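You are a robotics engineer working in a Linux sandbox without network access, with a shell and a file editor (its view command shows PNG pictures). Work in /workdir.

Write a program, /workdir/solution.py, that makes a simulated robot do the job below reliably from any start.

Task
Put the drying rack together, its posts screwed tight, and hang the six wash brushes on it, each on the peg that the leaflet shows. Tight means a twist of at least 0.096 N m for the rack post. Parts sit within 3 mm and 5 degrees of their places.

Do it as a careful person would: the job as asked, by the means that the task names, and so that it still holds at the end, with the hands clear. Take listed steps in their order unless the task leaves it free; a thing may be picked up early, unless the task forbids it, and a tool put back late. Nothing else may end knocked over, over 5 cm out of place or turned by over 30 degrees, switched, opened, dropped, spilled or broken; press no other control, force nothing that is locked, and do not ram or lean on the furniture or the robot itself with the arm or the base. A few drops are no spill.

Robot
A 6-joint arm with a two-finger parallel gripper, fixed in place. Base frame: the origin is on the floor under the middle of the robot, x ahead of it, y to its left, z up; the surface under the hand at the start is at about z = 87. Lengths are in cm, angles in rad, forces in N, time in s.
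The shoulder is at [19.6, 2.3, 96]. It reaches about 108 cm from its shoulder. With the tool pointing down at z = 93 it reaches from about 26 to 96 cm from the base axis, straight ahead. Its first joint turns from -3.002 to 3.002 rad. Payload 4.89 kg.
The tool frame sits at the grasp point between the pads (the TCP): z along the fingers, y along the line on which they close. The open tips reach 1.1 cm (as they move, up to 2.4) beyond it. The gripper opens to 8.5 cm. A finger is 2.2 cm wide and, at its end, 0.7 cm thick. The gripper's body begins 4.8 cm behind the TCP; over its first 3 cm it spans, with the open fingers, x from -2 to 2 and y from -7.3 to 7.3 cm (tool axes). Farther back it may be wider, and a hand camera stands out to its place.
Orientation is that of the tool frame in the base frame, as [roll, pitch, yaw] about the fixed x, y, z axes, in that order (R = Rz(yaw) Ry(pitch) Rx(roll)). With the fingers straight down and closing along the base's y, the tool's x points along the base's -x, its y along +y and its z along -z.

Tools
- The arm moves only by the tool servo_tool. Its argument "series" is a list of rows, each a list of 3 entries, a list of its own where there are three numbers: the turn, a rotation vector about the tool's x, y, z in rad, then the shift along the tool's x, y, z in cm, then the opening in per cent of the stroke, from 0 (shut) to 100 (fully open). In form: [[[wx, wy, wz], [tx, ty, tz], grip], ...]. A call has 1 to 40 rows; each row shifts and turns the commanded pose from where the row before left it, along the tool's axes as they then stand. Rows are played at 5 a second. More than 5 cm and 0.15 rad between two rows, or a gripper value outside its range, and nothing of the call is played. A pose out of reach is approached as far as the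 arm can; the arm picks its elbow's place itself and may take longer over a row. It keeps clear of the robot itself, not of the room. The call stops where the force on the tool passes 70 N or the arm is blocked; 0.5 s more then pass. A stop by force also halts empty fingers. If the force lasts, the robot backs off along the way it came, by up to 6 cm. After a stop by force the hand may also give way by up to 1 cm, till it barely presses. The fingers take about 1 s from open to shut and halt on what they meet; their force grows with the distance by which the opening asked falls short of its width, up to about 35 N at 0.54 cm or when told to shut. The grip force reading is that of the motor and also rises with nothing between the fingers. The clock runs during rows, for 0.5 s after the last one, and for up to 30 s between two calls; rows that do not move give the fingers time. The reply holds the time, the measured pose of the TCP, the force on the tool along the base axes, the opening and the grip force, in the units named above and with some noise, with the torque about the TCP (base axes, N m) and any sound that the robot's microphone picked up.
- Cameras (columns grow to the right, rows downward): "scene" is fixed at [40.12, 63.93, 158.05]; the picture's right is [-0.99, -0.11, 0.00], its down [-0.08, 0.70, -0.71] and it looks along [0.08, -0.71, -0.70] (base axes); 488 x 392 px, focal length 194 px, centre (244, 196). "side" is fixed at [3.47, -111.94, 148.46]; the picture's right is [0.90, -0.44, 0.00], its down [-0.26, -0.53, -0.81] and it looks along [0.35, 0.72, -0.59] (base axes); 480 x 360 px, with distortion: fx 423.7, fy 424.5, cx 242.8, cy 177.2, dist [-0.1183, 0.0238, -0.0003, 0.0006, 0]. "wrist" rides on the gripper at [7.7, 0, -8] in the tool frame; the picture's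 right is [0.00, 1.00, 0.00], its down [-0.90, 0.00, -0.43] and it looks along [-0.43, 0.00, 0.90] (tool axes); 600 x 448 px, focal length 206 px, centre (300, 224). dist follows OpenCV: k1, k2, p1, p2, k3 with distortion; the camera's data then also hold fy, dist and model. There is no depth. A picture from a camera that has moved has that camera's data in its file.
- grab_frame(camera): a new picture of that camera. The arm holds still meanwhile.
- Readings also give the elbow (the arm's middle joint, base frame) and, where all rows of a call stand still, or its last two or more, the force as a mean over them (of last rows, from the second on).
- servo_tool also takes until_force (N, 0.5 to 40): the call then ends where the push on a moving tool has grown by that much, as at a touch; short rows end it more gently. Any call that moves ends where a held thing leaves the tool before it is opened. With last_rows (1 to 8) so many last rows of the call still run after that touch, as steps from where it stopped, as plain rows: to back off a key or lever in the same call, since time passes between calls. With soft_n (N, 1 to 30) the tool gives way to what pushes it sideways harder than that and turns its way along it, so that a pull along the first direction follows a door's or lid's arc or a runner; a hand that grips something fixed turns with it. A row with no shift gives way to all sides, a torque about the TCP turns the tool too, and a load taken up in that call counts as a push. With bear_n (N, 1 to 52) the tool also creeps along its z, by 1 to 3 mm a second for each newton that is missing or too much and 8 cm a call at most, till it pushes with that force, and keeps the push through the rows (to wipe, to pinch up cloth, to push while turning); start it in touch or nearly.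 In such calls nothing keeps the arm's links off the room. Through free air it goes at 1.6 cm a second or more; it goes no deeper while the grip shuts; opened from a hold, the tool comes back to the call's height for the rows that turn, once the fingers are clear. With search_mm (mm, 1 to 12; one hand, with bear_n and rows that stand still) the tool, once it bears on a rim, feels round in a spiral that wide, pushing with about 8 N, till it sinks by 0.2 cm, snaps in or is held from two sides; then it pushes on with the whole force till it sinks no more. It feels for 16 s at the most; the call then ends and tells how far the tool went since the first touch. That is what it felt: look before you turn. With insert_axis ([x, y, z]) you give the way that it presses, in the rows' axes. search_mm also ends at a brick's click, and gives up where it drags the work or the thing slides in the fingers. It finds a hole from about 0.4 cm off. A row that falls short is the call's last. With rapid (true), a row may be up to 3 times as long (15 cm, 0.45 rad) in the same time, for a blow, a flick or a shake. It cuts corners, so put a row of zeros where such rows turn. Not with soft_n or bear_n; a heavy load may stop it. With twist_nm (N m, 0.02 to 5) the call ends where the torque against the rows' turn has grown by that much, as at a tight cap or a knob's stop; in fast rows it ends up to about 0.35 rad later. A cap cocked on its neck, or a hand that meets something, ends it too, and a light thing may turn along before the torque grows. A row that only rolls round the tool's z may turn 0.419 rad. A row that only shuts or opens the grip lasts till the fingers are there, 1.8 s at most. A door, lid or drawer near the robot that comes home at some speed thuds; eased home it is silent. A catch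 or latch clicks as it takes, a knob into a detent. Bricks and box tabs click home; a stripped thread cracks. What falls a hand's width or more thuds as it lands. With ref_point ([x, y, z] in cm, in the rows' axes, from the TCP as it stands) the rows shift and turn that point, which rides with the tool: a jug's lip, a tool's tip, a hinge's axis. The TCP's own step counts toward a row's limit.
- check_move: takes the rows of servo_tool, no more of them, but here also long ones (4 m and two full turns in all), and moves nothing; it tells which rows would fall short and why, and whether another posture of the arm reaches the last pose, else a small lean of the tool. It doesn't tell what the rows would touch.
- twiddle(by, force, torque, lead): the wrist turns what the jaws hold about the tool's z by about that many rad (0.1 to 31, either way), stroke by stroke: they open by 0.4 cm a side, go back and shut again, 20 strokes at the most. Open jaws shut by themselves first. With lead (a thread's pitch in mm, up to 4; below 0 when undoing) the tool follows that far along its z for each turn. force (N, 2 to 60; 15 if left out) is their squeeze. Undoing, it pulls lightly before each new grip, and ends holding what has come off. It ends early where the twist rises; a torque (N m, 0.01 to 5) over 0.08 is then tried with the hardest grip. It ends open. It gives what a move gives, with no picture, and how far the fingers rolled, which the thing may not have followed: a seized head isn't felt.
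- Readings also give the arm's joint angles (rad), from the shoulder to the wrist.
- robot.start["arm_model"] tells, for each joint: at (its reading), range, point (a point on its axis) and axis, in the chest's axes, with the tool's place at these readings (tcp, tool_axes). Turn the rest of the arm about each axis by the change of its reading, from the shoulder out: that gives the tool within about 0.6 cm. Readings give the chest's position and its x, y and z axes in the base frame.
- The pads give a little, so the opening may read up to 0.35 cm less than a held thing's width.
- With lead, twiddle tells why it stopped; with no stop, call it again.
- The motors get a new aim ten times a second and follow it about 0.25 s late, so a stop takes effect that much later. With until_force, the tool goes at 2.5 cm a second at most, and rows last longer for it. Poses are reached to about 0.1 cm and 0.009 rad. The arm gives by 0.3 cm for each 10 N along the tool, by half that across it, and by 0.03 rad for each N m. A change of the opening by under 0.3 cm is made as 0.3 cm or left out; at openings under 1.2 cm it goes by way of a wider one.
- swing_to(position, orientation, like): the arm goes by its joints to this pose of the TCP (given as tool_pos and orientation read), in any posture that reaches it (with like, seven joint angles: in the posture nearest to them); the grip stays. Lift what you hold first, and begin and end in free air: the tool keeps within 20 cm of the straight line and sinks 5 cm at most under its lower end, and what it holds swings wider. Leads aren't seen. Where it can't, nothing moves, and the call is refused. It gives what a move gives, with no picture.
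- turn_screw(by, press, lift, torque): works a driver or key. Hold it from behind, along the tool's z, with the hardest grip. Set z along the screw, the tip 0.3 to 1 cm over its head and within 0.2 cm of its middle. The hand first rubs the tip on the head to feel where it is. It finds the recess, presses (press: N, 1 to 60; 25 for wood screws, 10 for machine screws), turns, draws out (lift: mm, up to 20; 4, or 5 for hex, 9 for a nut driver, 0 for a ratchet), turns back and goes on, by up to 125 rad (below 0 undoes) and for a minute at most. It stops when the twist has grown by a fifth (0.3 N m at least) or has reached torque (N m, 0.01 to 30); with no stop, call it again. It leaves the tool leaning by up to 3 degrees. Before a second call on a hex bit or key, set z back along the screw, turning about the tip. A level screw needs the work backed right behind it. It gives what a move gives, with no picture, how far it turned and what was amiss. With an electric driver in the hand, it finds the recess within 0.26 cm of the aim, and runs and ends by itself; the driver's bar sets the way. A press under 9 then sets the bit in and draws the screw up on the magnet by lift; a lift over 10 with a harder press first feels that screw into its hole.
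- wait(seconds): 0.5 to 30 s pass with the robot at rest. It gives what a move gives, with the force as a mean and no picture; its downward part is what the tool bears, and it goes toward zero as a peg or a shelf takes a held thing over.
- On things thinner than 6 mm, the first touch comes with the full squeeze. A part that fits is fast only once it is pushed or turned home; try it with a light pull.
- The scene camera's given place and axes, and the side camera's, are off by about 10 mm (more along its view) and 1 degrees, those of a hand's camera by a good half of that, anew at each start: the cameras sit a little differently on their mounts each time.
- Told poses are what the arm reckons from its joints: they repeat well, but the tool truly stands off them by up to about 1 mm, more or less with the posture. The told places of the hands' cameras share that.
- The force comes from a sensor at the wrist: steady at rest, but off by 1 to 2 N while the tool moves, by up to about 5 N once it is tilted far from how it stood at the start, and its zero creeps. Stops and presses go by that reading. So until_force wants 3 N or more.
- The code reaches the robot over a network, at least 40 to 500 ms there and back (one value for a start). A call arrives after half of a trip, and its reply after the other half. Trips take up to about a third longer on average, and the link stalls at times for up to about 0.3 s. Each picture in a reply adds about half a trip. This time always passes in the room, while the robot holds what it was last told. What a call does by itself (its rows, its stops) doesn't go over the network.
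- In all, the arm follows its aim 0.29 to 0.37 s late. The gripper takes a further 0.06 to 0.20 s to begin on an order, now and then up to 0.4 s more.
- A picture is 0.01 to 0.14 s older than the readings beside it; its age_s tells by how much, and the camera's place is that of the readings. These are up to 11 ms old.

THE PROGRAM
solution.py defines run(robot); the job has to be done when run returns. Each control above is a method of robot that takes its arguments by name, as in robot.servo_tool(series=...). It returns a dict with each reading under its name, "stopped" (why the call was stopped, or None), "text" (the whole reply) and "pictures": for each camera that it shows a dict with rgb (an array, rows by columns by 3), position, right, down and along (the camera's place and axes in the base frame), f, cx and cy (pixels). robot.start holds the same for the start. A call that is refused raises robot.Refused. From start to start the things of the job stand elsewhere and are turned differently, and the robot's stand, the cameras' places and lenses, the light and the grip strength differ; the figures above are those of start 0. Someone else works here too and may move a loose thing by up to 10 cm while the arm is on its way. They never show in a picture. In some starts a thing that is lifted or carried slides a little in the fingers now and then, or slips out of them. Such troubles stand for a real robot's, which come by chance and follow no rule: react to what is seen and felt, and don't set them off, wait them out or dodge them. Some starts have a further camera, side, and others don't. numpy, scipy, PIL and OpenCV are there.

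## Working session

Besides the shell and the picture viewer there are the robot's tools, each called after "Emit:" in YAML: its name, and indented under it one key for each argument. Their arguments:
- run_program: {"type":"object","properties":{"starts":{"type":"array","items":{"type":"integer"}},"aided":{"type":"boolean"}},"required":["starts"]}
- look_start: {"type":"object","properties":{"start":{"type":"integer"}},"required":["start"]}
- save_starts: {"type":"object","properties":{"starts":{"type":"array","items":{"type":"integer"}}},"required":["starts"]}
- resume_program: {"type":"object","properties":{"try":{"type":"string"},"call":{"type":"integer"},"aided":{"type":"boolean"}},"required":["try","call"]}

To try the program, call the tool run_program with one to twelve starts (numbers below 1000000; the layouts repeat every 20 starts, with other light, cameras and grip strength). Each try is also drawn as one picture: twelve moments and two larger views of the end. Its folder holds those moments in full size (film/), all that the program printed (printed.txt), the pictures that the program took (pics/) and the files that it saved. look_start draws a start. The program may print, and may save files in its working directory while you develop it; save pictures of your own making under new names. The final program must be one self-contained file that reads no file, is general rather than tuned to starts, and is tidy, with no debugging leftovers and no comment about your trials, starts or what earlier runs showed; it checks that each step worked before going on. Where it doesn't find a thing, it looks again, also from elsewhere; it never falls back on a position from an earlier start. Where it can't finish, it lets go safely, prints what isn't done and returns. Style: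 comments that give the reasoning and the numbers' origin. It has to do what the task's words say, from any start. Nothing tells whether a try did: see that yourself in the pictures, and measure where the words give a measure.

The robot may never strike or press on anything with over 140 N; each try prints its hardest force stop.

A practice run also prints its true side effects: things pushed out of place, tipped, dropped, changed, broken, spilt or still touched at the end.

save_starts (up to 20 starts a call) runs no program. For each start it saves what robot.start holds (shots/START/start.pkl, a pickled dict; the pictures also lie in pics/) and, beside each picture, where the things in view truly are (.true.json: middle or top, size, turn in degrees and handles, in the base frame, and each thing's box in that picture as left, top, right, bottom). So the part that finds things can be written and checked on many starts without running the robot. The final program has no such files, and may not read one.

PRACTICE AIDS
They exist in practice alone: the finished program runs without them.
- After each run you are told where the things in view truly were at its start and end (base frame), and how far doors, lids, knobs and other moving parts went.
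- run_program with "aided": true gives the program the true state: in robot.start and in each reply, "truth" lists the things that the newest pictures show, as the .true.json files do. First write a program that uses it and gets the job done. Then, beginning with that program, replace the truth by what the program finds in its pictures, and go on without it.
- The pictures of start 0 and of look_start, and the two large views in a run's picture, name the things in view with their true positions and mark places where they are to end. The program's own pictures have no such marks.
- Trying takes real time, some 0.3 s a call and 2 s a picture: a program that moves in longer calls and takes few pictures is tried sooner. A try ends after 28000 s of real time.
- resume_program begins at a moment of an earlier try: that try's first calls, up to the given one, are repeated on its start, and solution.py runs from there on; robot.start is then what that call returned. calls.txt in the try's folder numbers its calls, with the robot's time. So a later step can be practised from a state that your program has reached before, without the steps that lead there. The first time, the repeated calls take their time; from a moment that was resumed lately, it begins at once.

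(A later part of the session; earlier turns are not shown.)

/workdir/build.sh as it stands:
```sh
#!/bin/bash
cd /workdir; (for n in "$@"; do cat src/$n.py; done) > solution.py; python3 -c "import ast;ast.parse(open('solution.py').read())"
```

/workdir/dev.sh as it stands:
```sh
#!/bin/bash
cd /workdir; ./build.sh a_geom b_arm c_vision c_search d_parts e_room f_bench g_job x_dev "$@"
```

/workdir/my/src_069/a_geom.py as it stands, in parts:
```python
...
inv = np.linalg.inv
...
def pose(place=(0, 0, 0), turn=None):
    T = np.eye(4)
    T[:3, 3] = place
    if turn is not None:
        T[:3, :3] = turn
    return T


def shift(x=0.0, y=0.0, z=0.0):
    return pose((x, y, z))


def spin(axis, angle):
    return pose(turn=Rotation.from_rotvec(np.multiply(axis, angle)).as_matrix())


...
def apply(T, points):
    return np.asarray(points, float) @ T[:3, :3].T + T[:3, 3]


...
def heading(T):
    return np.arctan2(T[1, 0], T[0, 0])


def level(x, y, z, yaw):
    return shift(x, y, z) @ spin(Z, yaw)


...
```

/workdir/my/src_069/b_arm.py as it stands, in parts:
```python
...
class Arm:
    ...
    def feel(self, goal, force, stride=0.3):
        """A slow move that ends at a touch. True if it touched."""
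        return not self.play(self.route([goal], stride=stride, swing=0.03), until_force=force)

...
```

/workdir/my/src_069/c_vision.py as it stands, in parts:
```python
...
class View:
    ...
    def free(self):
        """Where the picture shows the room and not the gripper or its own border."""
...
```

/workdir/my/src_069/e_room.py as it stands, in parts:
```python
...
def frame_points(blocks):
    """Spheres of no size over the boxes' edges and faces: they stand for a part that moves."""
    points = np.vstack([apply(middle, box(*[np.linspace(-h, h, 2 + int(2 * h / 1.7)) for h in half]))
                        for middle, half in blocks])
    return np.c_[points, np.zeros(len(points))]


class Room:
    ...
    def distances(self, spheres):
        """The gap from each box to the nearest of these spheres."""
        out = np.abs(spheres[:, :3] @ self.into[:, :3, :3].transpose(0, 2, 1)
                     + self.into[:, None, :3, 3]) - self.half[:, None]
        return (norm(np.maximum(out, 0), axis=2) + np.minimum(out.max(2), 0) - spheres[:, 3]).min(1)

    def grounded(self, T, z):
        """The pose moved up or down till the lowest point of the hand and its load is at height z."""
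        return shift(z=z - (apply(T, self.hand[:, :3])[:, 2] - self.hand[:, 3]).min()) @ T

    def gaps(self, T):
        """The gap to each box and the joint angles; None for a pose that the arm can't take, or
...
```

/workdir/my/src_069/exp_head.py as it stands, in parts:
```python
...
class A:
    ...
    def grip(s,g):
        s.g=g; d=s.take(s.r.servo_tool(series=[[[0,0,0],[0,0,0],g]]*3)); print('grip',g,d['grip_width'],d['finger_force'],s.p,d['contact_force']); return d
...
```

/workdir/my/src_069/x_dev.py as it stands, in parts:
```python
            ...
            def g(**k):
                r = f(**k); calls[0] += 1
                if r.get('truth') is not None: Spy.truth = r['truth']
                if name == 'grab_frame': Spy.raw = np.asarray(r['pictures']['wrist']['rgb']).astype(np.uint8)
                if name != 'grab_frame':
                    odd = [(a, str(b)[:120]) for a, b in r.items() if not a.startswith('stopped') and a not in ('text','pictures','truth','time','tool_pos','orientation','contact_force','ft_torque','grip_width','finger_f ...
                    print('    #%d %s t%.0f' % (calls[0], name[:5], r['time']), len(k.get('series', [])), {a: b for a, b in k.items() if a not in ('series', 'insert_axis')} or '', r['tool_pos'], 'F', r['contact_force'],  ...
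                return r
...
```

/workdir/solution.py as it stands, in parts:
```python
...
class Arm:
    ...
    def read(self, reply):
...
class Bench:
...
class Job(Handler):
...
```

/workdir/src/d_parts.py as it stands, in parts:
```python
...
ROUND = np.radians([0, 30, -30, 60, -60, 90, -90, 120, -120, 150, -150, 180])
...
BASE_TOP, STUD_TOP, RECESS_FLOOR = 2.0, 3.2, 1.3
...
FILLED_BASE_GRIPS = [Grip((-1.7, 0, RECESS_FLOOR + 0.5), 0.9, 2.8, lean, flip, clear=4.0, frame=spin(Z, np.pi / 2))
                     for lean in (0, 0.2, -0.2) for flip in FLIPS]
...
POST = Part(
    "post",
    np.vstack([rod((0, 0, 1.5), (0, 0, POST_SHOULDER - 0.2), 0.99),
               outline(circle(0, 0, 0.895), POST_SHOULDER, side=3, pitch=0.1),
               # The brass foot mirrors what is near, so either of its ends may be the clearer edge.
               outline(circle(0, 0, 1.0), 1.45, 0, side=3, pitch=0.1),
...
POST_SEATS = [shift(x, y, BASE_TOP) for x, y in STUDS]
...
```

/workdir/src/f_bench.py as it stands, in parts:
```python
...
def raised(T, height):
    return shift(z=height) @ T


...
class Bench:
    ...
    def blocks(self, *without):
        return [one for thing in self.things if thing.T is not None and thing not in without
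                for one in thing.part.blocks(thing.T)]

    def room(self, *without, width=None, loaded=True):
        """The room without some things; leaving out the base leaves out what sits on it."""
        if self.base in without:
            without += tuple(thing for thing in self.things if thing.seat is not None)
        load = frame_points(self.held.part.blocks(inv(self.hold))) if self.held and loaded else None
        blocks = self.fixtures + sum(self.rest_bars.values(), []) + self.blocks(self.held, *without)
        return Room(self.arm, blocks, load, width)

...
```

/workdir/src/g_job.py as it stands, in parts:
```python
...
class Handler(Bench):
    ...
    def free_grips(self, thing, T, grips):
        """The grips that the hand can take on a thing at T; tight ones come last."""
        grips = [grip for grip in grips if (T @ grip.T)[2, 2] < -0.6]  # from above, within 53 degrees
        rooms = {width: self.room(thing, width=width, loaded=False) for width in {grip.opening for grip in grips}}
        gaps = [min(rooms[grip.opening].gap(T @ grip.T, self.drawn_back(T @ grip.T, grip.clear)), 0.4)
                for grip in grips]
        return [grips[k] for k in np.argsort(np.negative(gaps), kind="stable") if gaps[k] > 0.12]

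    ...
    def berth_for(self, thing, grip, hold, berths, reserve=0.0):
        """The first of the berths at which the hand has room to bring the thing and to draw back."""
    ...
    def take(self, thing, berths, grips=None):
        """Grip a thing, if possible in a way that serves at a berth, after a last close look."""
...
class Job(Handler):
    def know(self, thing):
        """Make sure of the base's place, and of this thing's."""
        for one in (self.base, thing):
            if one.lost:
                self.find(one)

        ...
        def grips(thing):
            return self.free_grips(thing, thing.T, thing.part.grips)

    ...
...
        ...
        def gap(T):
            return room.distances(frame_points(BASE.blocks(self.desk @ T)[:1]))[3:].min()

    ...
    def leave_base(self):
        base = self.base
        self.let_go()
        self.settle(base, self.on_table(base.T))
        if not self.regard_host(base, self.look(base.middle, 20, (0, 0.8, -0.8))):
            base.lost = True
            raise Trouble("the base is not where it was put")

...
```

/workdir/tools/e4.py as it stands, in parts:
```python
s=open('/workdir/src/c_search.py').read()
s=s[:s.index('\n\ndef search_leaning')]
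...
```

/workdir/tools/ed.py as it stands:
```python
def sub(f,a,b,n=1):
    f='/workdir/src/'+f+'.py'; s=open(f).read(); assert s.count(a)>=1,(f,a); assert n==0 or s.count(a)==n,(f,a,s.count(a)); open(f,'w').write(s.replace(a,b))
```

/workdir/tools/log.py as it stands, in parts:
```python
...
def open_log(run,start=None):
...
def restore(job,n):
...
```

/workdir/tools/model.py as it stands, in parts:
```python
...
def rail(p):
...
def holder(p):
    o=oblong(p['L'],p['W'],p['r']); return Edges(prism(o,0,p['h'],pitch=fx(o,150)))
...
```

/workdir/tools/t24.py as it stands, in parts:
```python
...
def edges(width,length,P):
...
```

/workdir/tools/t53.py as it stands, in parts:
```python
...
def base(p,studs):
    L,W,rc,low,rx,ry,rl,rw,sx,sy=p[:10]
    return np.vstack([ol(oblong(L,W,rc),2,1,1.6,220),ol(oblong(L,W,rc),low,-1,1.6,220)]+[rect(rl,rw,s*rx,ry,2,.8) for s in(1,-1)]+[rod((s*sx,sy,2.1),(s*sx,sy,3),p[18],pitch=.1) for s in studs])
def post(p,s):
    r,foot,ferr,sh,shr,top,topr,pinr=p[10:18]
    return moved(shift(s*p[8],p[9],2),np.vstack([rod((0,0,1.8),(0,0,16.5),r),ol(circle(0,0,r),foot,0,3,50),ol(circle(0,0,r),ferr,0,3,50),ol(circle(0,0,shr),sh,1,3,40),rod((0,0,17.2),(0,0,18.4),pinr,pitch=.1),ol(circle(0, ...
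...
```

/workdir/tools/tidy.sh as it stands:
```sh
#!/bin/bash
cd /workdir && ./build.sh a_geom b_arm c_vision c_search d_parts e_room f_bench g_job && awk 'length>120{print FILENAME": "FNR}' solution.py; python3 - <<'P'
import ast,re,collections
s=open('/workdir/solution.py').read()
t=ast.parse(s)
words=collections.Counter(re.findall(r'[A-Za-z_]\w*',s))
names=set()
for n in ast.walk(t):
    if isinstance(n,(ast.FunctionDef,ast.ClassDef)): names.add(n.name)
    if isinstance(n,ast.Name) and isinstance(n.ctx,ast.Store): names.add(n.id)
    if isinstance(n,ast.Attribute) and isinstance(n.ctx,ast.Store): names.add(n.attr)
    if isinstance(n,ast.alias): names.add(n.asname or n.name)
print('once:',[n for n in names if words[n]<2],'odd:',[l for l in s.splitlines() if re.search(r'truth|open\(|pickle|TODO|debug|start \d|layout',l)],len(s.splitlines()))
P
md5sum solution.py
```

```bash
cd /workdir/tools && cat > /tmp/e7.py <<'P'
from ed import sub
sub('g_job', '''    def best_stand(self, sliding):
        """The nearest place for the base where it faces the front, leaves room for the fingers
        round the other things, and has its studs in reach. If it is to slide, the way must be free."""
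''', '''    def best_stand(self, sliding, space=2.2):
        """The nearest place for the base where it faces the front, leaves space for the fingers
        round the other things, and has its studs in reach. If it is to slide, the way must be free."""
''')
sub('g_job', "6 * max(2.2 - gap(T), 0))", "6 * max(space - gap(T), 0))")
sub('g_job', '''        for _ in range(3):
            if self.held:
                self.leave_base()
            self.know(base)
''', '''        for _ in range(3):
            self.know(base)
''')
sub('g_job', '''            self.take(base, [[goal]], FILLED_BASE_GRIPS)
            self.arm.feel(goal @ self.hold, 30.0, stride=0.5)
            self.leave_base()
''', '''            self.slide_base(goal)

    def slide_base(self, goal):
        self.take(self.base, [[goal]], FILLED_BASE_GRIPS)
        try:
            self.arm.feel(goal @ self.hold, 30.0, stride=0.5)
        finally:
            self.leave_base()
''')
sub('g_job', '''            return
        # Before it is screwed, the post rests''', '''            return
        # If it has rolled between the base and the leaflet, it takes 5 cm to draw it out and grip it.
        x, y, z = apply(inv(self.base.T), post.middle)
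        if abs(x) < 18 and 4 < y < 8 and z < BASE_TOP and not (self.held or self.free_grips(post, post.T, POST.grips)):
            self.slide_base(self.best_stand(True, 5.0))
        # Before it is screwed, the post rests''')
sub('g_job', "for y in (-13, -17, -10, -20)", "for y in (-13, -17, -10, -20, -1)")
P
PYTHONPATH=. python3 /tmp/e7.py; cat > t130.py <<'P'
from log import *
import time
for run,call in (('076_start455',100),('076_start458',105),('076_start459',120)):
    job=open_log(run); n=[i for i,g in enumerate(job.G) if g['call']>call+10][0]
    restore(job,n); D=inv(job.desk); post=min(job.posts,key=lambda p:abs(p.T[2,2]))
    t=time.process_time(); goal=job.best_stand(True,5.0)
    print(run,'post',apply(D,post.middle).round(1),'base',(D@job.base.T)[:2,3].round(1),'goal',(D@goal)[:2,3].round(1),round(heading(D@goal),2),'cpu',round(time.process_time()-t,1),'grips',len(job.free_grips(job.base,job.base.T,FILLED_BASE_GRIPS)))
P
python3 t130.py; for r in 455 456 458 459; do grep -n "TEST DROP" -A12 ../runs/076_start$r/printed.txt | grep "#" | head -3 | cut -c1-80; done
```

```text
076_start455 post [-5.4  5.9  1. ] base [-0.  0.] goal [ 0. -5.] -0.0 cpu 4.0 grips 6
076_start458 post [13.2  6.   1.2] base [0.1 0. ] goal [ 0. -4.] -0.1 cpu 4.0 grips 6
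076_start459 post [6.1 5.5 1.1] base [ 0.1 -0.4] goal [ 4.  -5.5] 0.0 cpu 4.0 grips 6
206-    #74 servo t164 2  [45.95, -48.17, 107.57] F [0.3, -0.6, -0.1] w 3.64  
207-    #75 servo t166 7  [45.89, -48.09, 112.53] F [-0.1, -1.6, -0.4] w 3.64  
208-    #76 servo t172 25  [41.38, -44.12, 111.05] F [0.5, 0.2, -0.8] w 3.64  
309-    #109 servo t246 2  [52.32, -62.57, 107.86] F [-0.7, 0.6, -0.4] w 3.67  
310-    #110 servo t248 6  [52.33, -62.55, 112.79] F [-0.5, 0.1, -1.0] w 3.67  
311-    #111 servo t252 18  [46.18, -54.39, 109.88] F [-1.0, -0.8, 0.5] w 3.67  
283-    #96 servo t232 2  [50.81, -58.83, 107.65] F [0.3, 0.1, 0.8] w 3.56  
284-    #97 servo t234 7  [50.82, -58.84, 112.61] F [0.3, 0.2, -0.5] w 3.56  
285-    #98 servo t236 9  [44.13, -51.43, 108.82] F [2.4, 1.1, 1.5] w 3.56  
329-    #110 servo t238 2  [51.26, -59.26, 107.59] F [-0.8, 0.1, -0.4] w 3.63  
330-    #111 servo t240 7  [51.29, -59.25, 112.54] F [-0.4, -0.7, -0.2] w 3.68  
331-    #112 servo t242 6  [46.86, -55.17, 111.97] F [1.0, -1.0, -0.9] w 3.63  
```

```bash
cd /workdir && cat > src/y20.py <<'P'
def _posts():
    find = Bench.find
    def find2(self, thing):
        find(self, thing); D = inv(self.desk) @ thing.T
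        NOTES.append('  found %s %s z%s base %s' % (thing.part.name, apply(inv(self.desk), thing.middle).round(1), D[:3, 2].round(2), (inv(self.desk) @ self.base.T)[:2, 3].round(1)))
    Bench.find = find2
    Job.find_desk = _restore
    Job.survey = lambda self: None
_posts()
P
python3 tools/mkresume.py 076_start455 76 && ./dev.sh z_res y20 && python3 -c "import ast;ast.parse(open('solution.py').read())"
```

```text
(no output)
```

Emit:
resume_program:
  try: "076_start455"
  call: 76

```text
start 455: the program ran to its end; ended at 971 s after 270 calls; force stops 0; side effects: none; picture: runs/077_start455/film.png
truly, at the start (base frame, cm): drying rack base middle [43.4, -63.8, 88.6], turned -77.0 degrees; drip dish middle [29.1, -56.2, 87.8], turned -92.0 degrees; drip dish middle [31.8, -69.3, 87.8], turned -86.0 degrees; peg rail middle [21.6, -60.4, 87.8], turned -92.0 degrees; red wash brush middle [24.7, -32.9, 88.5], turned -90.0 degrees; yellow wash brush middle [24.9, -20.6, 88.5], turned -90.0 degrees; green wash brush middle [25.1, -41.1, 88.5], turned -90.0 degrees; blue wash brush middle [25.3, -24.7, 88.5], turned -90.0 degrees; white wash brush middle [25.5, -37.0, 88.5], turned -90.0 degrees; black wash brush middle [25.7, -28.8, 88.5], turned -90.0 degrees; rack post middle [42.6, -36.9, 97.6], turned -61.0 degrees; rack post middle [45.7, -42.6, 97.6], turned -61.0 degrees; brush rest middle [25.9, -30.8, 87.6], turned -90.0 degrees; post holder middle [44.1, -39.7, 88.1], turned -61.0 degrees
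truly, at the end (base frame, cm): drying rack base middle [39.2, -64.9, 88.6], turned -79.0 degrees; drip dish middle [36.4, -59.5, 89.1], turned -79.0 degrees; drip dish middle [38.6, -70.8, 89.1], turned -79.0 degrees; peg rail middle [40.1, -64.7, 106.6], turned -79.0 degrees; red wash brush middle [37.2, -55.6, 99.6], turned -79.0 degrees; yellow wash brush middle [37.9, -59.2, 99.8], turned -79.0 degrees; green wash brush middle [38.4, -63.1, 100.0], turned -79.0 degrees; blue wash brush middle [39.2, -66.7, 100.2], turned -79.0 degrees; white wash brush middle [40.1, -70.6, 100.4], turned -79.0 degrees; black wash brush middle [40.6, -74.3, 100.6], turned -79.0 degrees; rack post middle [40.2, -56.9, 98.4], turned 142.0 degrees; rack post middle [43.1, -71.8, 98.4], turned -155.0 degrees; dropper middle [35.0, -83.0, 87.7], turned -160.0 degrees; drying rack leaflet middle [62.3, -61.5, 100.3], turned -90.0 degrees; post holder middle [44.1, -39.7, 88.1], turned -61.0 degrees; art cupboard drawer middle [37.6, -55.0, 73.9], slid to 0.0 (shut 0.0, open 44.5)
truly, parts that move: art cupboard drawer slides from 0 (shut) to 445 (open) mm: 0 at the start, 0 to 0 on the way, 0 at the end
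 brush v[77] s0.65 l0.57 n235 step [-0.118 -0.341 -0.346  0.016 -0.     0.004] mid [ 40.854 -74.564 100.531]
The rack is built, and the brushes hang on it.
                                                                                                                                                                                                                                                                                                                                                                                                                                                                                                                                                                                                                                                                                                                                                                                                                                                                                                                                                                                                                                                                                                                                                                                                                                                                                                                                                                                                                                                                                                                                                                                                                                                                                                                                                                                                                                                                                                                                                                            
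  found post [-5.4  5.9  1.1] z[ 1. -0.  0.] base [-0.  0.]
#28 right post: the fingers can't get at the post as it lay
  found post [-5.4  3.5  1. ] z[ 1.   -0.    0.01] base [-0.1 -4.6]
#56 right post: the post stands on its stud, and has to be taken from above
  found post [ 7.8 -2.1 11.8] z[0. 0. 1.] base [-0.1 -4.6]
#127 red brush: it slipped out of the fingers
  found red brush [-33.  -10.2   1.7] z[0. 0. 1.] base [ 0.1 -4.3]
cpu 86
```

```bash
cd /workdir && python3 tools/mkresume.py 076_start459 112 && ./dev.sh z_res y20
```

```text
(no output)
```

Emit:
resume_program:
  try: "076_start459"
  call: 112

```text
start 459: the program ran to its end; ended at 930 s after 233 calls; force stops 0; side effects: none; picture: runs/078_start459/film.png
truly, at the start (base frame, cm): drying rack base middle [50.1, -58.6, 88.6], turned 91.0 degrees; drip dish middle [37.6, -54.5, 87.8], turned -62.0 degrees; drip dish middle [36.0, -68.5, 87.8], turned -63.0 degrees; peg rail middle [26.5, -64.5, 87.8], turned -92.0 degrees; red wash brush middle [33.2, -36.8, 88.5], turned -84.0 degrees; yellow wash brush middle [32.1, -24.5, 88.5], turned -84.0 degrees; green wash brush middle [34.5, -44.9, 88.5], turned -84.0 degrees; blue wash brush middle [32.9, -28.5, 88.5], turned -84.0 degrees; white wash brush middle [34.5, -40.7, 88.5], turned -84.0 degrees; black wash brush middle [33.8, -32.6, 88.5], turned -84.0 degrees; rack post middle [48.3, -29.8, 97.6], turned -99.0 degrees; rack post middle [47.3, -36.1, 97.6], turned -99.0 degrees; lid middle [62.0, -29.0, 103.7], turned 180.0 degrees; glass storage jar middle [62.0, -29.0, 95.2], turned 180.0 degrees; post holder middle [47.8, -32.9, 88.1], turned -99.0 degrees; brush rest middle [34.2, -34.6, 87.6], turned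 -84.0 degrees
truly, at the end (base frame, cm): drying rack base middle [45.1, -63.2, 88.6], turned -89.0 degrees; drip dish middle [43.3, -57.4, 89.1], turned -89.0 degrees; drip dish middle [43.5, -69.0, 89.1], turned -89.0 degrees; peg rail middle [46.0, -63.2, 106.6], turned -89.0 degrees; red wash brush middle [44.5, -53.7, 99.6], turned -89.0 degrees; yellow wash brush middle [44.6, -57.5, 99.8], turned -89.0 degrees; green wash brush middle [44.7, -61.3, 100.0], turned -89.0 degrees; blue wash brush middle [44.8, -65.1, 100.2], turned -89.0 degrees; white wash brush middle [44.9, -68.9, 100.4], turned -89.0 degrees; black wash brush middle [44.7, -72.7, 100.6], turned -89.0 degrees; rack post middle [47.5, -55.5, 98.4], turned 91.0 degrees; rack post middle [47.7, -70.7, 98.4], turned 42.0 degrees; drying rack leaflet middle [67.3, -61.6, 100.3], turned -90.0 degrees; dropper middle [40.0, -83.0, 87.7], turned -160.0 degrees; brush rest middle [34.2, -34.6, 87.6], turned -84.0 degrees; post holder middle [47.8, -32.9, 88.1], turned -99.0 degrees
truly, parts that move: art cupboard drawer slides from 0 (shut) to 445 (open) mm: 0 at the start, 0 to 0 on the way, 0 at the end
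black brush v[66] s0.75 l0.35 n193 step [-0.228 -0.032 -0.162 -0.007 -0.006  0.001] mid [ 45.029 -72.71  100.461]
      fit black brush v[67] s0.69 l0.34 n234 step [-0.098 -0.417 -0.286  0.015  0.005 -0.006] mid [ 45.101 -73.055 100.591]
The rack is built, and the brushes hang on it.
                                                                                                                                                                                                                                                                                                                                                                                                                                                                                                                                                                                                                                                                                                                                                                                                                                                                                                                                                                                                                                                                                                                                                                                                                                                                                                                                                                                                                                                                                                                                                                                                                                                                                                                                                                                                                                                                                                                                                                            
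  found post [6.1 5.4 1.1] z[1. 0. 0.] base [ 0.1 -0.4]
#24 right post: the fingers can't get at the post as it lay
  found post [6.1 3.8 1. ] z[1. 0. 0.] base [ 4.6 -5. ]
#48 right post: the post stands on its stud, and has to be taken from above
  found post [12.2 -2.5 11.8] z[0. 0. 1.] base [ 4.5 -5. ]
cpu 68
```

```bash
cd /workdir && python3 tools/mkresume.py 076_start456 111 && ./dev.sh z_res y20
```

```text
(no output)
```

Emit:
resume_program:
  try: "076_start456"
  call: 111

```text
start 456: the program ran to its end; ended at 958 s after 289 calls; force stops 0; side effects: none; picture: runs/079_start456/film.png
truly, at the start (base frame, cm): drying rack base middle [58.7, -69.8, 88.6], turned 98.0 degrees; drip dish middle [47.4, -56.9, 87.8], turned -102.0 degrees; drip dish middle [47.6, -73.2, 87.8], turned -80.0 degrees; peg rail middle [37.7, -69.2, 87.8], turned -81.0 degrees; red wash brush middle [41.1, -38.8, 88.5], turned -94.0 degrees; yellow wash brush middle [42.1, -26.5, 88.5], turned -94.0 degrees; green wash brush middle [41.0, -47.0, 88.5], turned -94.0 degrees; blue wash brush middle [42.2, -30.7, 88.5], turned -94.0 degrees; white wash brush middle [41.6, -42.9, 88.5], turned -94.0 degrees; black wash brush middle [42.4, -34.8, 88.5], turned -94.0 degrees; rack post middle [56.2, -41.7, 97.6], turned -95.0 degrees; rack post middle [55.6, -48.1, 97.6], turned -95.0 degrees; lid middle [72.0, -34.0, 103.7], turned -180.0 degrees; glass storage jar middle [72.0, -34.0, 95.2], turned -180.0 degrees; brush rest middle [42.4, -36.8, 87.6], turned -94.0 degrees; post holder middle [55.9, -44.9, 88.1], turned -95.0 degrees
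truly, at the end (base frame, cm): drying rack base middle [47.7, -63.5, 88.6], turned -83.0 degrees; drip dish middle [45.3, -58.0, 89.1], turned -83.0 degrees; drip dish middle [46.8, -69.4, 89.1], turned -83.0 degrees; peg rail middle [37.7, -69.2, 87.8], turned -81.0 degrees; red wash brush middle [41.1, -38.8, 88.5], turned -94.0 degrees; yellow wash brush middle [42.1, -26.5, 88.5], turned -94.0 degrees; green wash brush middle [41.0, -47.0, 88.5], turned -94.0 degrees; blue wash brush middle [42.2, -30.7, 88.5], turned -94.0 degrees; white wash brush middle [41.6, -42.9, 88.5], turned -94.0 degrees; black wash brush middle [42.4, -34.8, 88.5], turned -94.0 degrees; rack post middle [56.2, -41.7, 97.6], turned -95.0 degrees; rack post middle [58.3, -75.0, 88.0], turned 158.0 degrees; post holder middle [55.9, -44.9, 88.1], turned -95.0 degrees; brush rest middle [42.4, -36.8, 87.6], turned -94.0 degrees; dropper middle [50.0, -88.0, 87.7], turned -160.0 degrees; drying rack leaflet middle [77.1, -66.9, 100.3], turned -90.0 degrees
truly, parts that move: art cupboard drawer slides from 0 (shut) to 445 (open) mm: 0 at the start, 0 to 0 on the way, 0 at the end
t post: there is no room to lay the post down
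  found post [ 1.9 -0.7  1. ] z[0.93 0.37 0.  ] base [ -7.7 -10. ]
#38 right post: the post has to be taken another way
  found post [ 5. -1.  1.] z[ 0.86 -0.5   0.  ] base [ -7.7 -10. ]
#57 right post: the post has to be taken another way
  found post [ 5.1 -1.2  1. ] z[ 0.87 -0.5   0.  ] base [ -7.7 -10. ]
#72 right post: there is no room to lay the post down
#72 right post: there is no room to lay the post down
  found post [ 5.  -1.1  1. ] z[ 0.87 -0.49  0.  ] base [ -7.7 -10. ]
#90 right post: there is no room to lay the post down
#90 right post: there is no room to lay the post down
#90 right post: there is no room to lay the post down
  found post [ 5.  -1.2  1.1] z[ 0.87 -0.49  0.  ] base [ -7.7 -10.1]
#112 right post: there is no room to lay the post down
#112 right post: there is no room to lay the post down
#112 right post: there is no room to lay the post down
  found post [ 5.2 -1.2  1. ] z[ 0.87 -0.49  0.  ] base [ -7.7 -10.1]
#134 right post: the post has to be taken another way
  found post [ 5.1 -1.1  1.1] z[ 0.87 -0.5   0.  ] base [ -7.7 -10.1]
#153 right post: the post has to be taken another way
  found post [ 5.  -1.1  1. ] z[ 0.87 -0.5   0.  ] base [ -7.7 -10.1]
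#168 right post: there is no room to lay the post down
#168 right post: there is no room to lay the post down
  found post [ 5.1 -1.1  1.1] z[ 0.87 -0.5   0.  ] base [ -7.7 -10.1]
#186 right post: there is no room to lay the post down
#186 right post: there is no room to lay the post down
#186 right post: there is no room to lay the post down
  found post [ 5.2 -1.1  1.1] z[ 0.87 -0.5  -0.  ] base [ -7.7 -10.1]
#208 right post: there is no room to lay the post down
#208 right post: there is no room to lay the post down
#208 right post: there is no room to lay the post down
  found post [ 5.2 -1.1  1. ] z[ 0.87 -0.5   0.  ] base [ -7.7 -10.1]
#230 right post: the post has to be taken another way
  found post [ 5.1 -1.1  1. ] z[ 0.87 -0.5   0.  ] base [ -7.7 -10.1]
#249 right post: the post has to be taken another way
  found post [ 5.1 -1.1  1.1] z[ 0.87 -0.5   0.  ] base [ -7.7 -10.1]
#264 right post: there is no room to lay the post down
#264 right post: there is no room to lay the post down
  found post [ 5.1 -1.2  1.1] z[ 0.87 -0.5   0.  ] base [ -7.7 -10.1]
#282 right post: there is no room to lay the post down
#282 right post: there is no room to lay the post down
#282 right post: there is no room to lay the post down
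cpu 190
```

```bash
cd /workdir/tools && cat > t131.py <<'P'
from log import *
job=open_log('079_start456'); n=[i for i,g in enumerate(job.G) if g['call']>45 and g['held'] is None][0]
restore(job,n); D=inv(job.desk); post=min(job.posts,key=lambda p:abs(p.T[2,2]))
print('post',apply(D,post.middle).round(1),'foot',apply(D,job.arm.chain.foot).round(1),'rail',apply(D,job.rail.middle).round(1),'holder',apply(D,job.holder.middle).round(1))
for k in (1,0):
    seat=POST_SEATS[k]; seats=[seat@spin(Z,t-np.pi/2) for t in ROUND]
    berths=[[job.base.T@shift(*o)@s for o in [(-1.5,0,3.7),(0,0,2.2),(0,0,0)]] for s in seats]
    side=POST.grips[len(ROUND):]
    ok=[g for g in side if job.berth_for(post,g,g.T,berths,0.02) is not None]
    print(k,'serving',[(side.index(g),g.place[2].round(0),job.berth_for(post,g,g.T,berths,0.02)) for g in ok])
    if k==1: good=ok
part=POST; rest=POST.rests[0]
for y in (2,-1,-4,-7,-10,-13,-17,-20,-24):
    row=[]
    for x in (-15,-10,-5,0,5,8,10):
        c=[]
        for yaw in ROUND:
            T=job.desk@level(x,y,0,yaw+np.pi/2)@pose(-apply(rest,part.middle)*(1,1,0))@rest
            if job.room(post).distances(frame_points(POST.blocks(T)))[1:].min()>1.2 and job.free_grips(post,T,good): c.append(int(round(np.degrees(yaw+np.pi/2))))
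        row.append(c)
    print(y,row)
P
python3 t131.py
```

```text
post [ 5.  -1.   0.9] foot [-76.4 -42.5   8.9] rail [ -3.4 -20.8   0.8] holder [-25.    0.6   1.2]
1 serving [(0, np.float64(12.0), 5), (1, np.float64(12.0), 1), (2, np.float64(12.0), 9), (4, np.float64(9.0), 5), (5, np.float64(9.0), 1), (8, np.float64(15.0), 1), (9, np.float64(15.0), 1), (10, np.float64(15.0), 5), (13, np.float64(6.0), 5), (17, np.float64(3.0), 9), (20, np.float64(12.0), 5), (21, np.float64(12.0), 1), (22, np.float64(12.0), 9), (24, np.float64(9.0), 5), (25, np.float64(9.0), 1), (28, np.float64(15.0), 1), (29, np.float64(15.0), 1), (30, np.float64(15.0), 9), (32, np.float64(6.0), 5), (33, np.float64(6.0), 5), (36, np.float64(3.0), 9), (37, np.float64(3.0), 5)]
0 serving [(0, np.float64(12.0), 5), (1, np.float64(12.0), 0), (2, np.float64(12.0), 9), (4, np.float64(9.0), 5), (5, np.float64(9.0), 0), (8, np.float64(15.0), 5), (9, np.float64(15.0), 5), (10, np.float64(15.0), 5), (12, np.float64(6.0), 9), (13, np.float64(6.0), 0), (17, np.float64(3.0), 5), (20, np.float64(12.0), 5), (21, np.float64(12.0), 0), (22, np.float64(12.0), 9), (24, np.float64(9.0), 5), (25, np.float64(9.0), 0), (26, np.float64(9.0), 10), (28, np.float64(15.0), 1), (29, np.float64(15.0), 1), (30, np.float64(15.0), 9), (32, np.float64(6.0), 5), (33, np.float64(6.0), 0), (34, np.float64(6.0), 10), (36, np.float64(3.0), 9), (37, np.float64(3.0), 5), (38, np.float64(3.0), 10)]
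2 [[], [], [180, 0], [180], [180], [180], [180]]
-1 [[], [], [180, 0], [180], [150, 180], [150, 180], [150, 180]]
-4 [[], [], [], [], [], [150], [150]]
-7 [[], [], [], [], [], [270], [270]]
-10 [[], [], [], [], [], [], []]
-13 [[], [], [], [], [], [], []]
-17 [[], [], [], [], [], [], []]
-20 [[], [], [], [], [], [], []]
-24 [[], [], [], [], [], [], [210, 240]]
```

```bash
cd /workdir/tools && cat > t132.py <<'P'
from log import *
job=open_log('079_start456'); D=None
side=POST.grips[len(ROUND):]
done=set()
for n,g in enumerate(job.G):
    if g['held'] is None: continue
    restore(job,n); D=inv(job.desk); post=job.held
    gi=[i for i,s in enumerate(side) if np.allclose(s.T,job.grip.T)]
    if tuple(gi) in done: continue
    done.add(tuple(gi))
    seat=POST_SEATS[1]; seats=[seat@spin(Z,t-np.pi/2) for t in ROUND]
    berths=[[job.base.T@shift(*o)@s for o in [(-1.5,0,3.7),(0,0,2.2),(0,0,0)]] for s in seats]
    good=[s for s in side if job.berth_for(post,s,s.T,berths,0.02) is not None]
    room=job.room(width=job.grip.opening); rest=POST.rests[0]; out=[]
    for y in (-1,-4):
      for x in (0,-5,5,-10,10):
        for yaw in ROUND:
            T0=level(x,y,0,yaw+np.pi/2)@pose(-apply(rest,POST.middle)*(1,1,0))@rest
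            if apply(T0,POST.edges.place)[:,0].max()>13.5: continue
            T=job.desk@T0; hand=room.grounded(T@job.hold,job.table+.1); gap=room.gap(hand,raised(hand,3),hand@shift(z=-5))
            if gap>0: out.append((x,y,int(round(np.degrees(yaw+np.pi/2))),round(float(gap),1),len(job.free_grips(post,T,good))))
    print(n,g['call'],'grip',gi,'hold',job.hold[:3,3].round(1),out)
P
python3 t132.py
```

```text
5 16 grip [3] hold [-1.8  0.  10.9] [(0, -1, 0, 0.9, 0), (0, -1, -30, 0.6, 1), (-5, -1, 0, 0.8, 4), (5, -1, -30, 0.6, 0)]
11 34 grip [7] hold [-1.8  0.   7.9] [(0, -1, 0, 0.8, 0), (0, -1, -30, 0.5, 1), (5, -1, -30, 1.5, 0)]
17 53 grip [11] hold [-1.8  0.  13.8] [(0, -1, 0, 0.9, 0), (-5, -1, 0, 0.8, 4), (5, -1, -30, 1.5, 0), (5, -4, -30, 0.6, 0)]
23 72 grip [15] hold [-1.9 -0.1  5. ] [(0, -1, 0, 0.2, 0), (5, -1, -30, 0.5, 0), (5, -4, -30, 0.5, 0), (10, -4, 90, 0.9, 0)]
29 90 grip [18] hold [-1.7  0.   3.2] [(0, -1, 0, 0.8, 0), (0, -1, -30, 0.6, 1), (-5, -1, 180, 0.8, 14), (-5, -1, 0, 0.7, 4), (0, -4, 180, 0.2, 1), (5, -4, -30, 0.6, 0)]
37 112 grip [23] hold [-1.8  0.1 10.9] [(0, -1, 0, 1.0, 0), (0, -1, -30, 0.7, 1), (-5, -1, 0, 0.7, 4), (5, -1, -30, 0.8, 0), (5, -4, -30, 0.0, 0)]
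43 130 grip [27] hold [-1.9  0.   7.8] [(0, -1, 0, 1.0, 0), (0, -1, -30, 0.4, 1), (5, -1, -30, 1.5, 0)]
49 149 grip [31] hold [-1.9 -0.  13.8] [(0, -1, 0, 1.0, 0), (-5, -1, 0, 0.9, 4), (5, -1, -30, 1.5, 0), (5, -4, -30, 0.6, 0)]
55 168 grip [35] hold [-1.8 -0.1  4.8] [(0, -1, 0, 0.0, 0), (5, -1, -30, 0.6, 0), (5, -4, -30, 0.6, 0), (10, -4, 90, 0.9, 0)]
61 186 grip [38] hold [-1.7  0.1  3.1] [(0, -1, 0, 0.9, 0), (0, -1, -30, 0.7, 1), (-5, -1, 180, 0.8, 14), (-5, -1, 0, 0.8, 4), (0, -4, 180, 0.3, 1), (5, -4, -30, 0.6, 0)]
```

```bash
cd /workdir/tools && cat > /tmp/e8.py <<'P'
from ed import sub
sub('g_job', '''        roomy = [(T, hand) for T, hand in hands if hand[2, 2] < -0.6
                 and room.gap(hand, raised(hand, 3), hand @ shift(z=-5)) > (3.0 if rough else 1.2)]
''', '''        gaps = [room.gap(hand, raised(hand, 3), hand @ shift(z=-5)) * (hand[2, 2] < -0.6) for _, hand in hands]
        ample = 3.0 if rough else 1.2  # half of it will do, if need be
        roomy = [hands[k] for k in np.argsort(np.less(gaps, ample), kind="stable") if gaps[k] > ample / 2]
''')
P
PYTHONPATH=. python3 /tmp/e8.py; cd ..; ./dev.sh z_res y20
```

```text
(no output)
```

Emit:
resume_program:
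  try: "076_start456"
  call: 111

```text
start 456: the program ran to its end; ended at 986 s after 250 calls; force stops 0; side effects: none; picture: runs/080_start456/film.png
truly, at the start (base frame, cm): drying rack base middle [58.7, -69.8, 88.6], turned 98.0 degrees; drip dish middle [47.4, -56.9, 87.8], turned -102.0 degrees; drip dish middle [47.6, -73.2, 87.8], turned -80.0 degrees; peg rail middle [37.7, -69.2, 87.8], turned -81.0 degrees; red wash brush middle [41.1, -38.8, 88.5], turned -94.0 degrees; yellow wash brush middle [42.1, -26.5, 88.5], turned -94.0 degrees; green wash brush middle [41.0, -47.0, 88.5], turned -94.0 degrees; blue wash brush middle [42.2, -30.7, 88.5], turned -94.0 degrees; white wash brush middle [41.6, -42.9, 88.5], turned -94.0 degrees; black wash brush middle [42.4, -34.8, 88.5], turned -94.0 degrees; rack post middle [56.2, -41.7, 97.6], turned -95.0 degrees; rack post middle [55.6, -48.1, 97.6], turned -95.0 degrees; lid middle [72.0, -34.0, 103.7], turned -180.0 degrees; glass storage jar middle [72.0, -34.0, 95.2], turned -180.0 degrees; brush rest middle [42.4, -36.8, 87.6], turned -94.0 degrees; post holder middle [55.9, -44.9, 88.1], turned -95.0 degrees
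truly, at the end (base frame, cm): drying rack base middle [47.9, -63.5, 88.6], turned -83.0 degrees; drip dish middle [45.5, -58.0, 89.1], turned -83.0 degrees; drip dish middle [46.9, -69.5, 89.1], turned -83.0 degrees; peg rail middle [48.8, -63.4, 106.6], turned -83.0 degrees; red wash brush middle [46.2, -54.1, 99.7], turned -83.0 degrees; yellow wash brush middle [46.6, -57.9, 99.9], turned -82.0 degrees; green wash brush middle [47.0, -61.7, 100.1], turned -83.0 degrees; blue wash brush middle [47.6, -65.4, 100.3], turned -82.0 degrees; white wash brush middle [48.1, -69.2, 100.5], turned -83.0 degrees; black wash brush middle [48.5, -73.1, 100.7], turned -83.0 degrees; rack post middle [49.4, -55.7, 98.4], turned 98.0 degrees; rack post middle [51.3, -70.8, 98.4], turned -79.0 degrees; post holder middle [55.9, -44.9, 88.1], turned -95.0 degrees; brush rest middle [42.4, -36.8, 87.6], turned -94.0 degrees; dropper middle [50.0, -88.0, 87.7], turned -160.0 degrees; drying rack leaflet middle [77.1, -66.9, 100.3], turned -90.0 degrees
truly, parts that move: art cupboard drawer slides from 0 (shut) to 445 (open) mm: 0 at the start, 0 to 0 on the way, 0 at the end
68] s0.83 l0.50 n191 step [-0.098  0.024 -0.106 -0.01   0.007  0.01 ] mid [ 48.536 -73.129 100.693]
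      fit black brush v[69] s0.76 l0.41 n241 step [-0.15  -0.263 -0.239  0.016  0.015  0.008] mid [ 48.656 -73.389 100.641]
The rack is built, and the brushes hang on it.
                                                                                                                                                                                                                                                                                                                                                                                                                                                                                                                                                                                                                                                                                                                                                                                                                                                                                                                                                                                                                                                                                                                                                                                                                                                                                                                                                                                                                                                                                                                                                                                                                                                                                                                                                                                                                                                                                                                                                                            
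  found post [ 1.9 -0.7  1. ] z[0.93 0.37 0.01] base [ -7.7 -10. ]
#20 right post: the post has to be taken another way
  found post [-4.8 -1.1  1. ] z[1. 0. 0.] base [ -7.7 -10. ]
#44 right post: the post stands on its stud, and has to be taken from above
  found post [-0.  -7.6 11.8] z[-0.  0.  1.] base [ -7.7 -10. ]
cpu 73
```

```bash
cd /workdir/tools && cat > /tmp/e9.py <<'P'
from ed import sub
sub('g_job', "            # And it goes at 4 cm a second, as a post that lands at over 10 falls over.\n", "            # And it goes at 4 cm a second: the slower it lands if it slips, the likelier it stays standing.\n")
P
PYTHONPATH=. python3 /tmp/e9.py; cd ..; tools/tidy.sh && python3 -c "import ast;ast.parse(open('solution.py').read())" && cp solution.py my/final_081.py && rm -rf my/src_081 && cp -r src my/src_081 && diff my/src_069/g_job.py src/g_job.py; tail -5 solution.py
```

```text
once: [] odd: [] 2155
57912bb9f22f282076093f2136d696d0  solution.py
79c79,82
<         found = self.measure(thing, thing.T, [self.snap()], IN_PLANE)
---
>         view = self.snap()
>         found = self.measure(thing, thing.T, [view], IN_PLANE)
>         if not found.good:  # the height of a thing that fell is known only to 0.2 cm
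>             found = self.measure(thing, thing.T, [view], (0.4, 0.15, 0.01, 0.04))
159c162
<         T = view.hand @ inv(self.hold)
---
>         T, pads = view.hand @ inv(self.hold), self.hold @ shift(z=1.5)
163c166,170
<         found = self.follow(self.held, [view], guesses, self.hold @ shift(z=1.5))
---
>         found = self.follow(self.held, [view], guesses, pads)
>         if not found.good:  # its heavy end may have swung down
>             guesses += [(raised(T @ pads @ spin(Y, angle) @ inv(pads), -drop), (0.4, 0.2, 0.4, 0.04, 0.08, 0.04))
>                         for angle in (0.15, -0.15, 0.3, -0.3, 0.45, -0.45) for drop in (0.0, 0.5)]
>             found = self.follow(self.held, [view], guesses, pads)
190c197
<     def bring(self, thing, host, seats, stand_offs, lift, low_over=None):
---
>     def bring(self, thing, host, seats, stand_offs, lift, low_over=None, **pace):
211c218
<             self.travel(berths()[k][stage] @ self.hold)
---
>             self.travel(berths()[k][stage] @ self.hold, **pace)
214c221,222
<             if not self.regard_host(host, [view]):
---
>             # A hand on its side, as it stands a fallen post up, sees too little of the base to doubt it.
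>             if not self.regard_host(host, [view]) and (host is self.rail or lean(view.hand @ DOWN) < 0.9):
252c260
<                  for rest in (part.rests[0], np.eye(4)) for y in (-13, -17, -10, -20)
---
>                  for rest in (part.rests[0], np.eye(4)) for y in (-13, -17, -10, -20, -1)
258,259c266,268
<         roomy = [(T, hand) for T, hand in hands if hand[2, 2] < -0.6
<                  and room.gap(hand, raised(hand, 3), hand @ shift(z=-5)) > (3.0 if rough else 1.2)]
---
>         gaps = [room.gap(hand, raised(hand, 3), hand @ shift(z=-5)) * (hand[2, 2] < -0.6) for _, hand in hands]
>         ample = 3.0 if rough else 1.2  # half of it will do, if need be
>         roomy = [hands[k] for k in np.argsort(np.less(gaps, ample), kind="stable") if gaps[k] > ample / 2]
355,356c364,365
<     def best_stand(self, sliding):
<         """The nearest place for the base where it faces the front, leaves room for the fingers
---
>     def best_stand(self, sliding, space=2.2):
>         """The nearest place for the base where it faces the front, leaves space for the fingers
365c374
<                     + 20 * max(self.shortfall(self.desk @ T) + 0.6, 0) + 6 * max(2.2 - gap(T), 0))
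---
>                     + 20 * max(self.shortfall(self.desk @ T) + 0.6, 0) + 6 * max(space - gap(T), 0))
404,405d412
<             if self.held:
<                 self.leave_base()
412c419,423
<             self.take(base, [[goal]], FILLED_BASE_GRIPS)
---
>             self.slide_base(goal)
> 
>     def slide_base(self, goal):
>         self.take(self.base, [[goal]], FILLED_BASE_GRIPS)
>         try:
413a425
>         finally:
441a454,457
>         # If it has rolled between the base and the leaflet, it takes 5 cm to draw it out and grip it.
>         x, y, z = apply(inv(self.base.T), post.middle)
>         if abs(x) < 18 and 4 < y < 8 and z < BASE_TOP and not (self.held or self.free_grips(post, post.T, POST.grips)):
>             self.slide_base(self.best_stand(True, 5.0))
446c462,463
<             self.lower(self.bring(post, self.base, seats, [(0, -1.5, 3.7), (0, 0, 2.2)], 4.5), 0.85)
---
>             # And it goes at 4 cm a second: the slower it lands if it slips, the likelier it stays standing.
>             self.lower(self.bring(post, self.base, seats, [(-1.5, 0, 3.7), (0, 0, 2.2)], 4.5, stride=0.8), 0.85)
        print("Not in place: %s." % ", ".join(missing) if missing else "The rack is built, and the brushes hang on it.")


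def run(robot):
    Job(robot).work()
```

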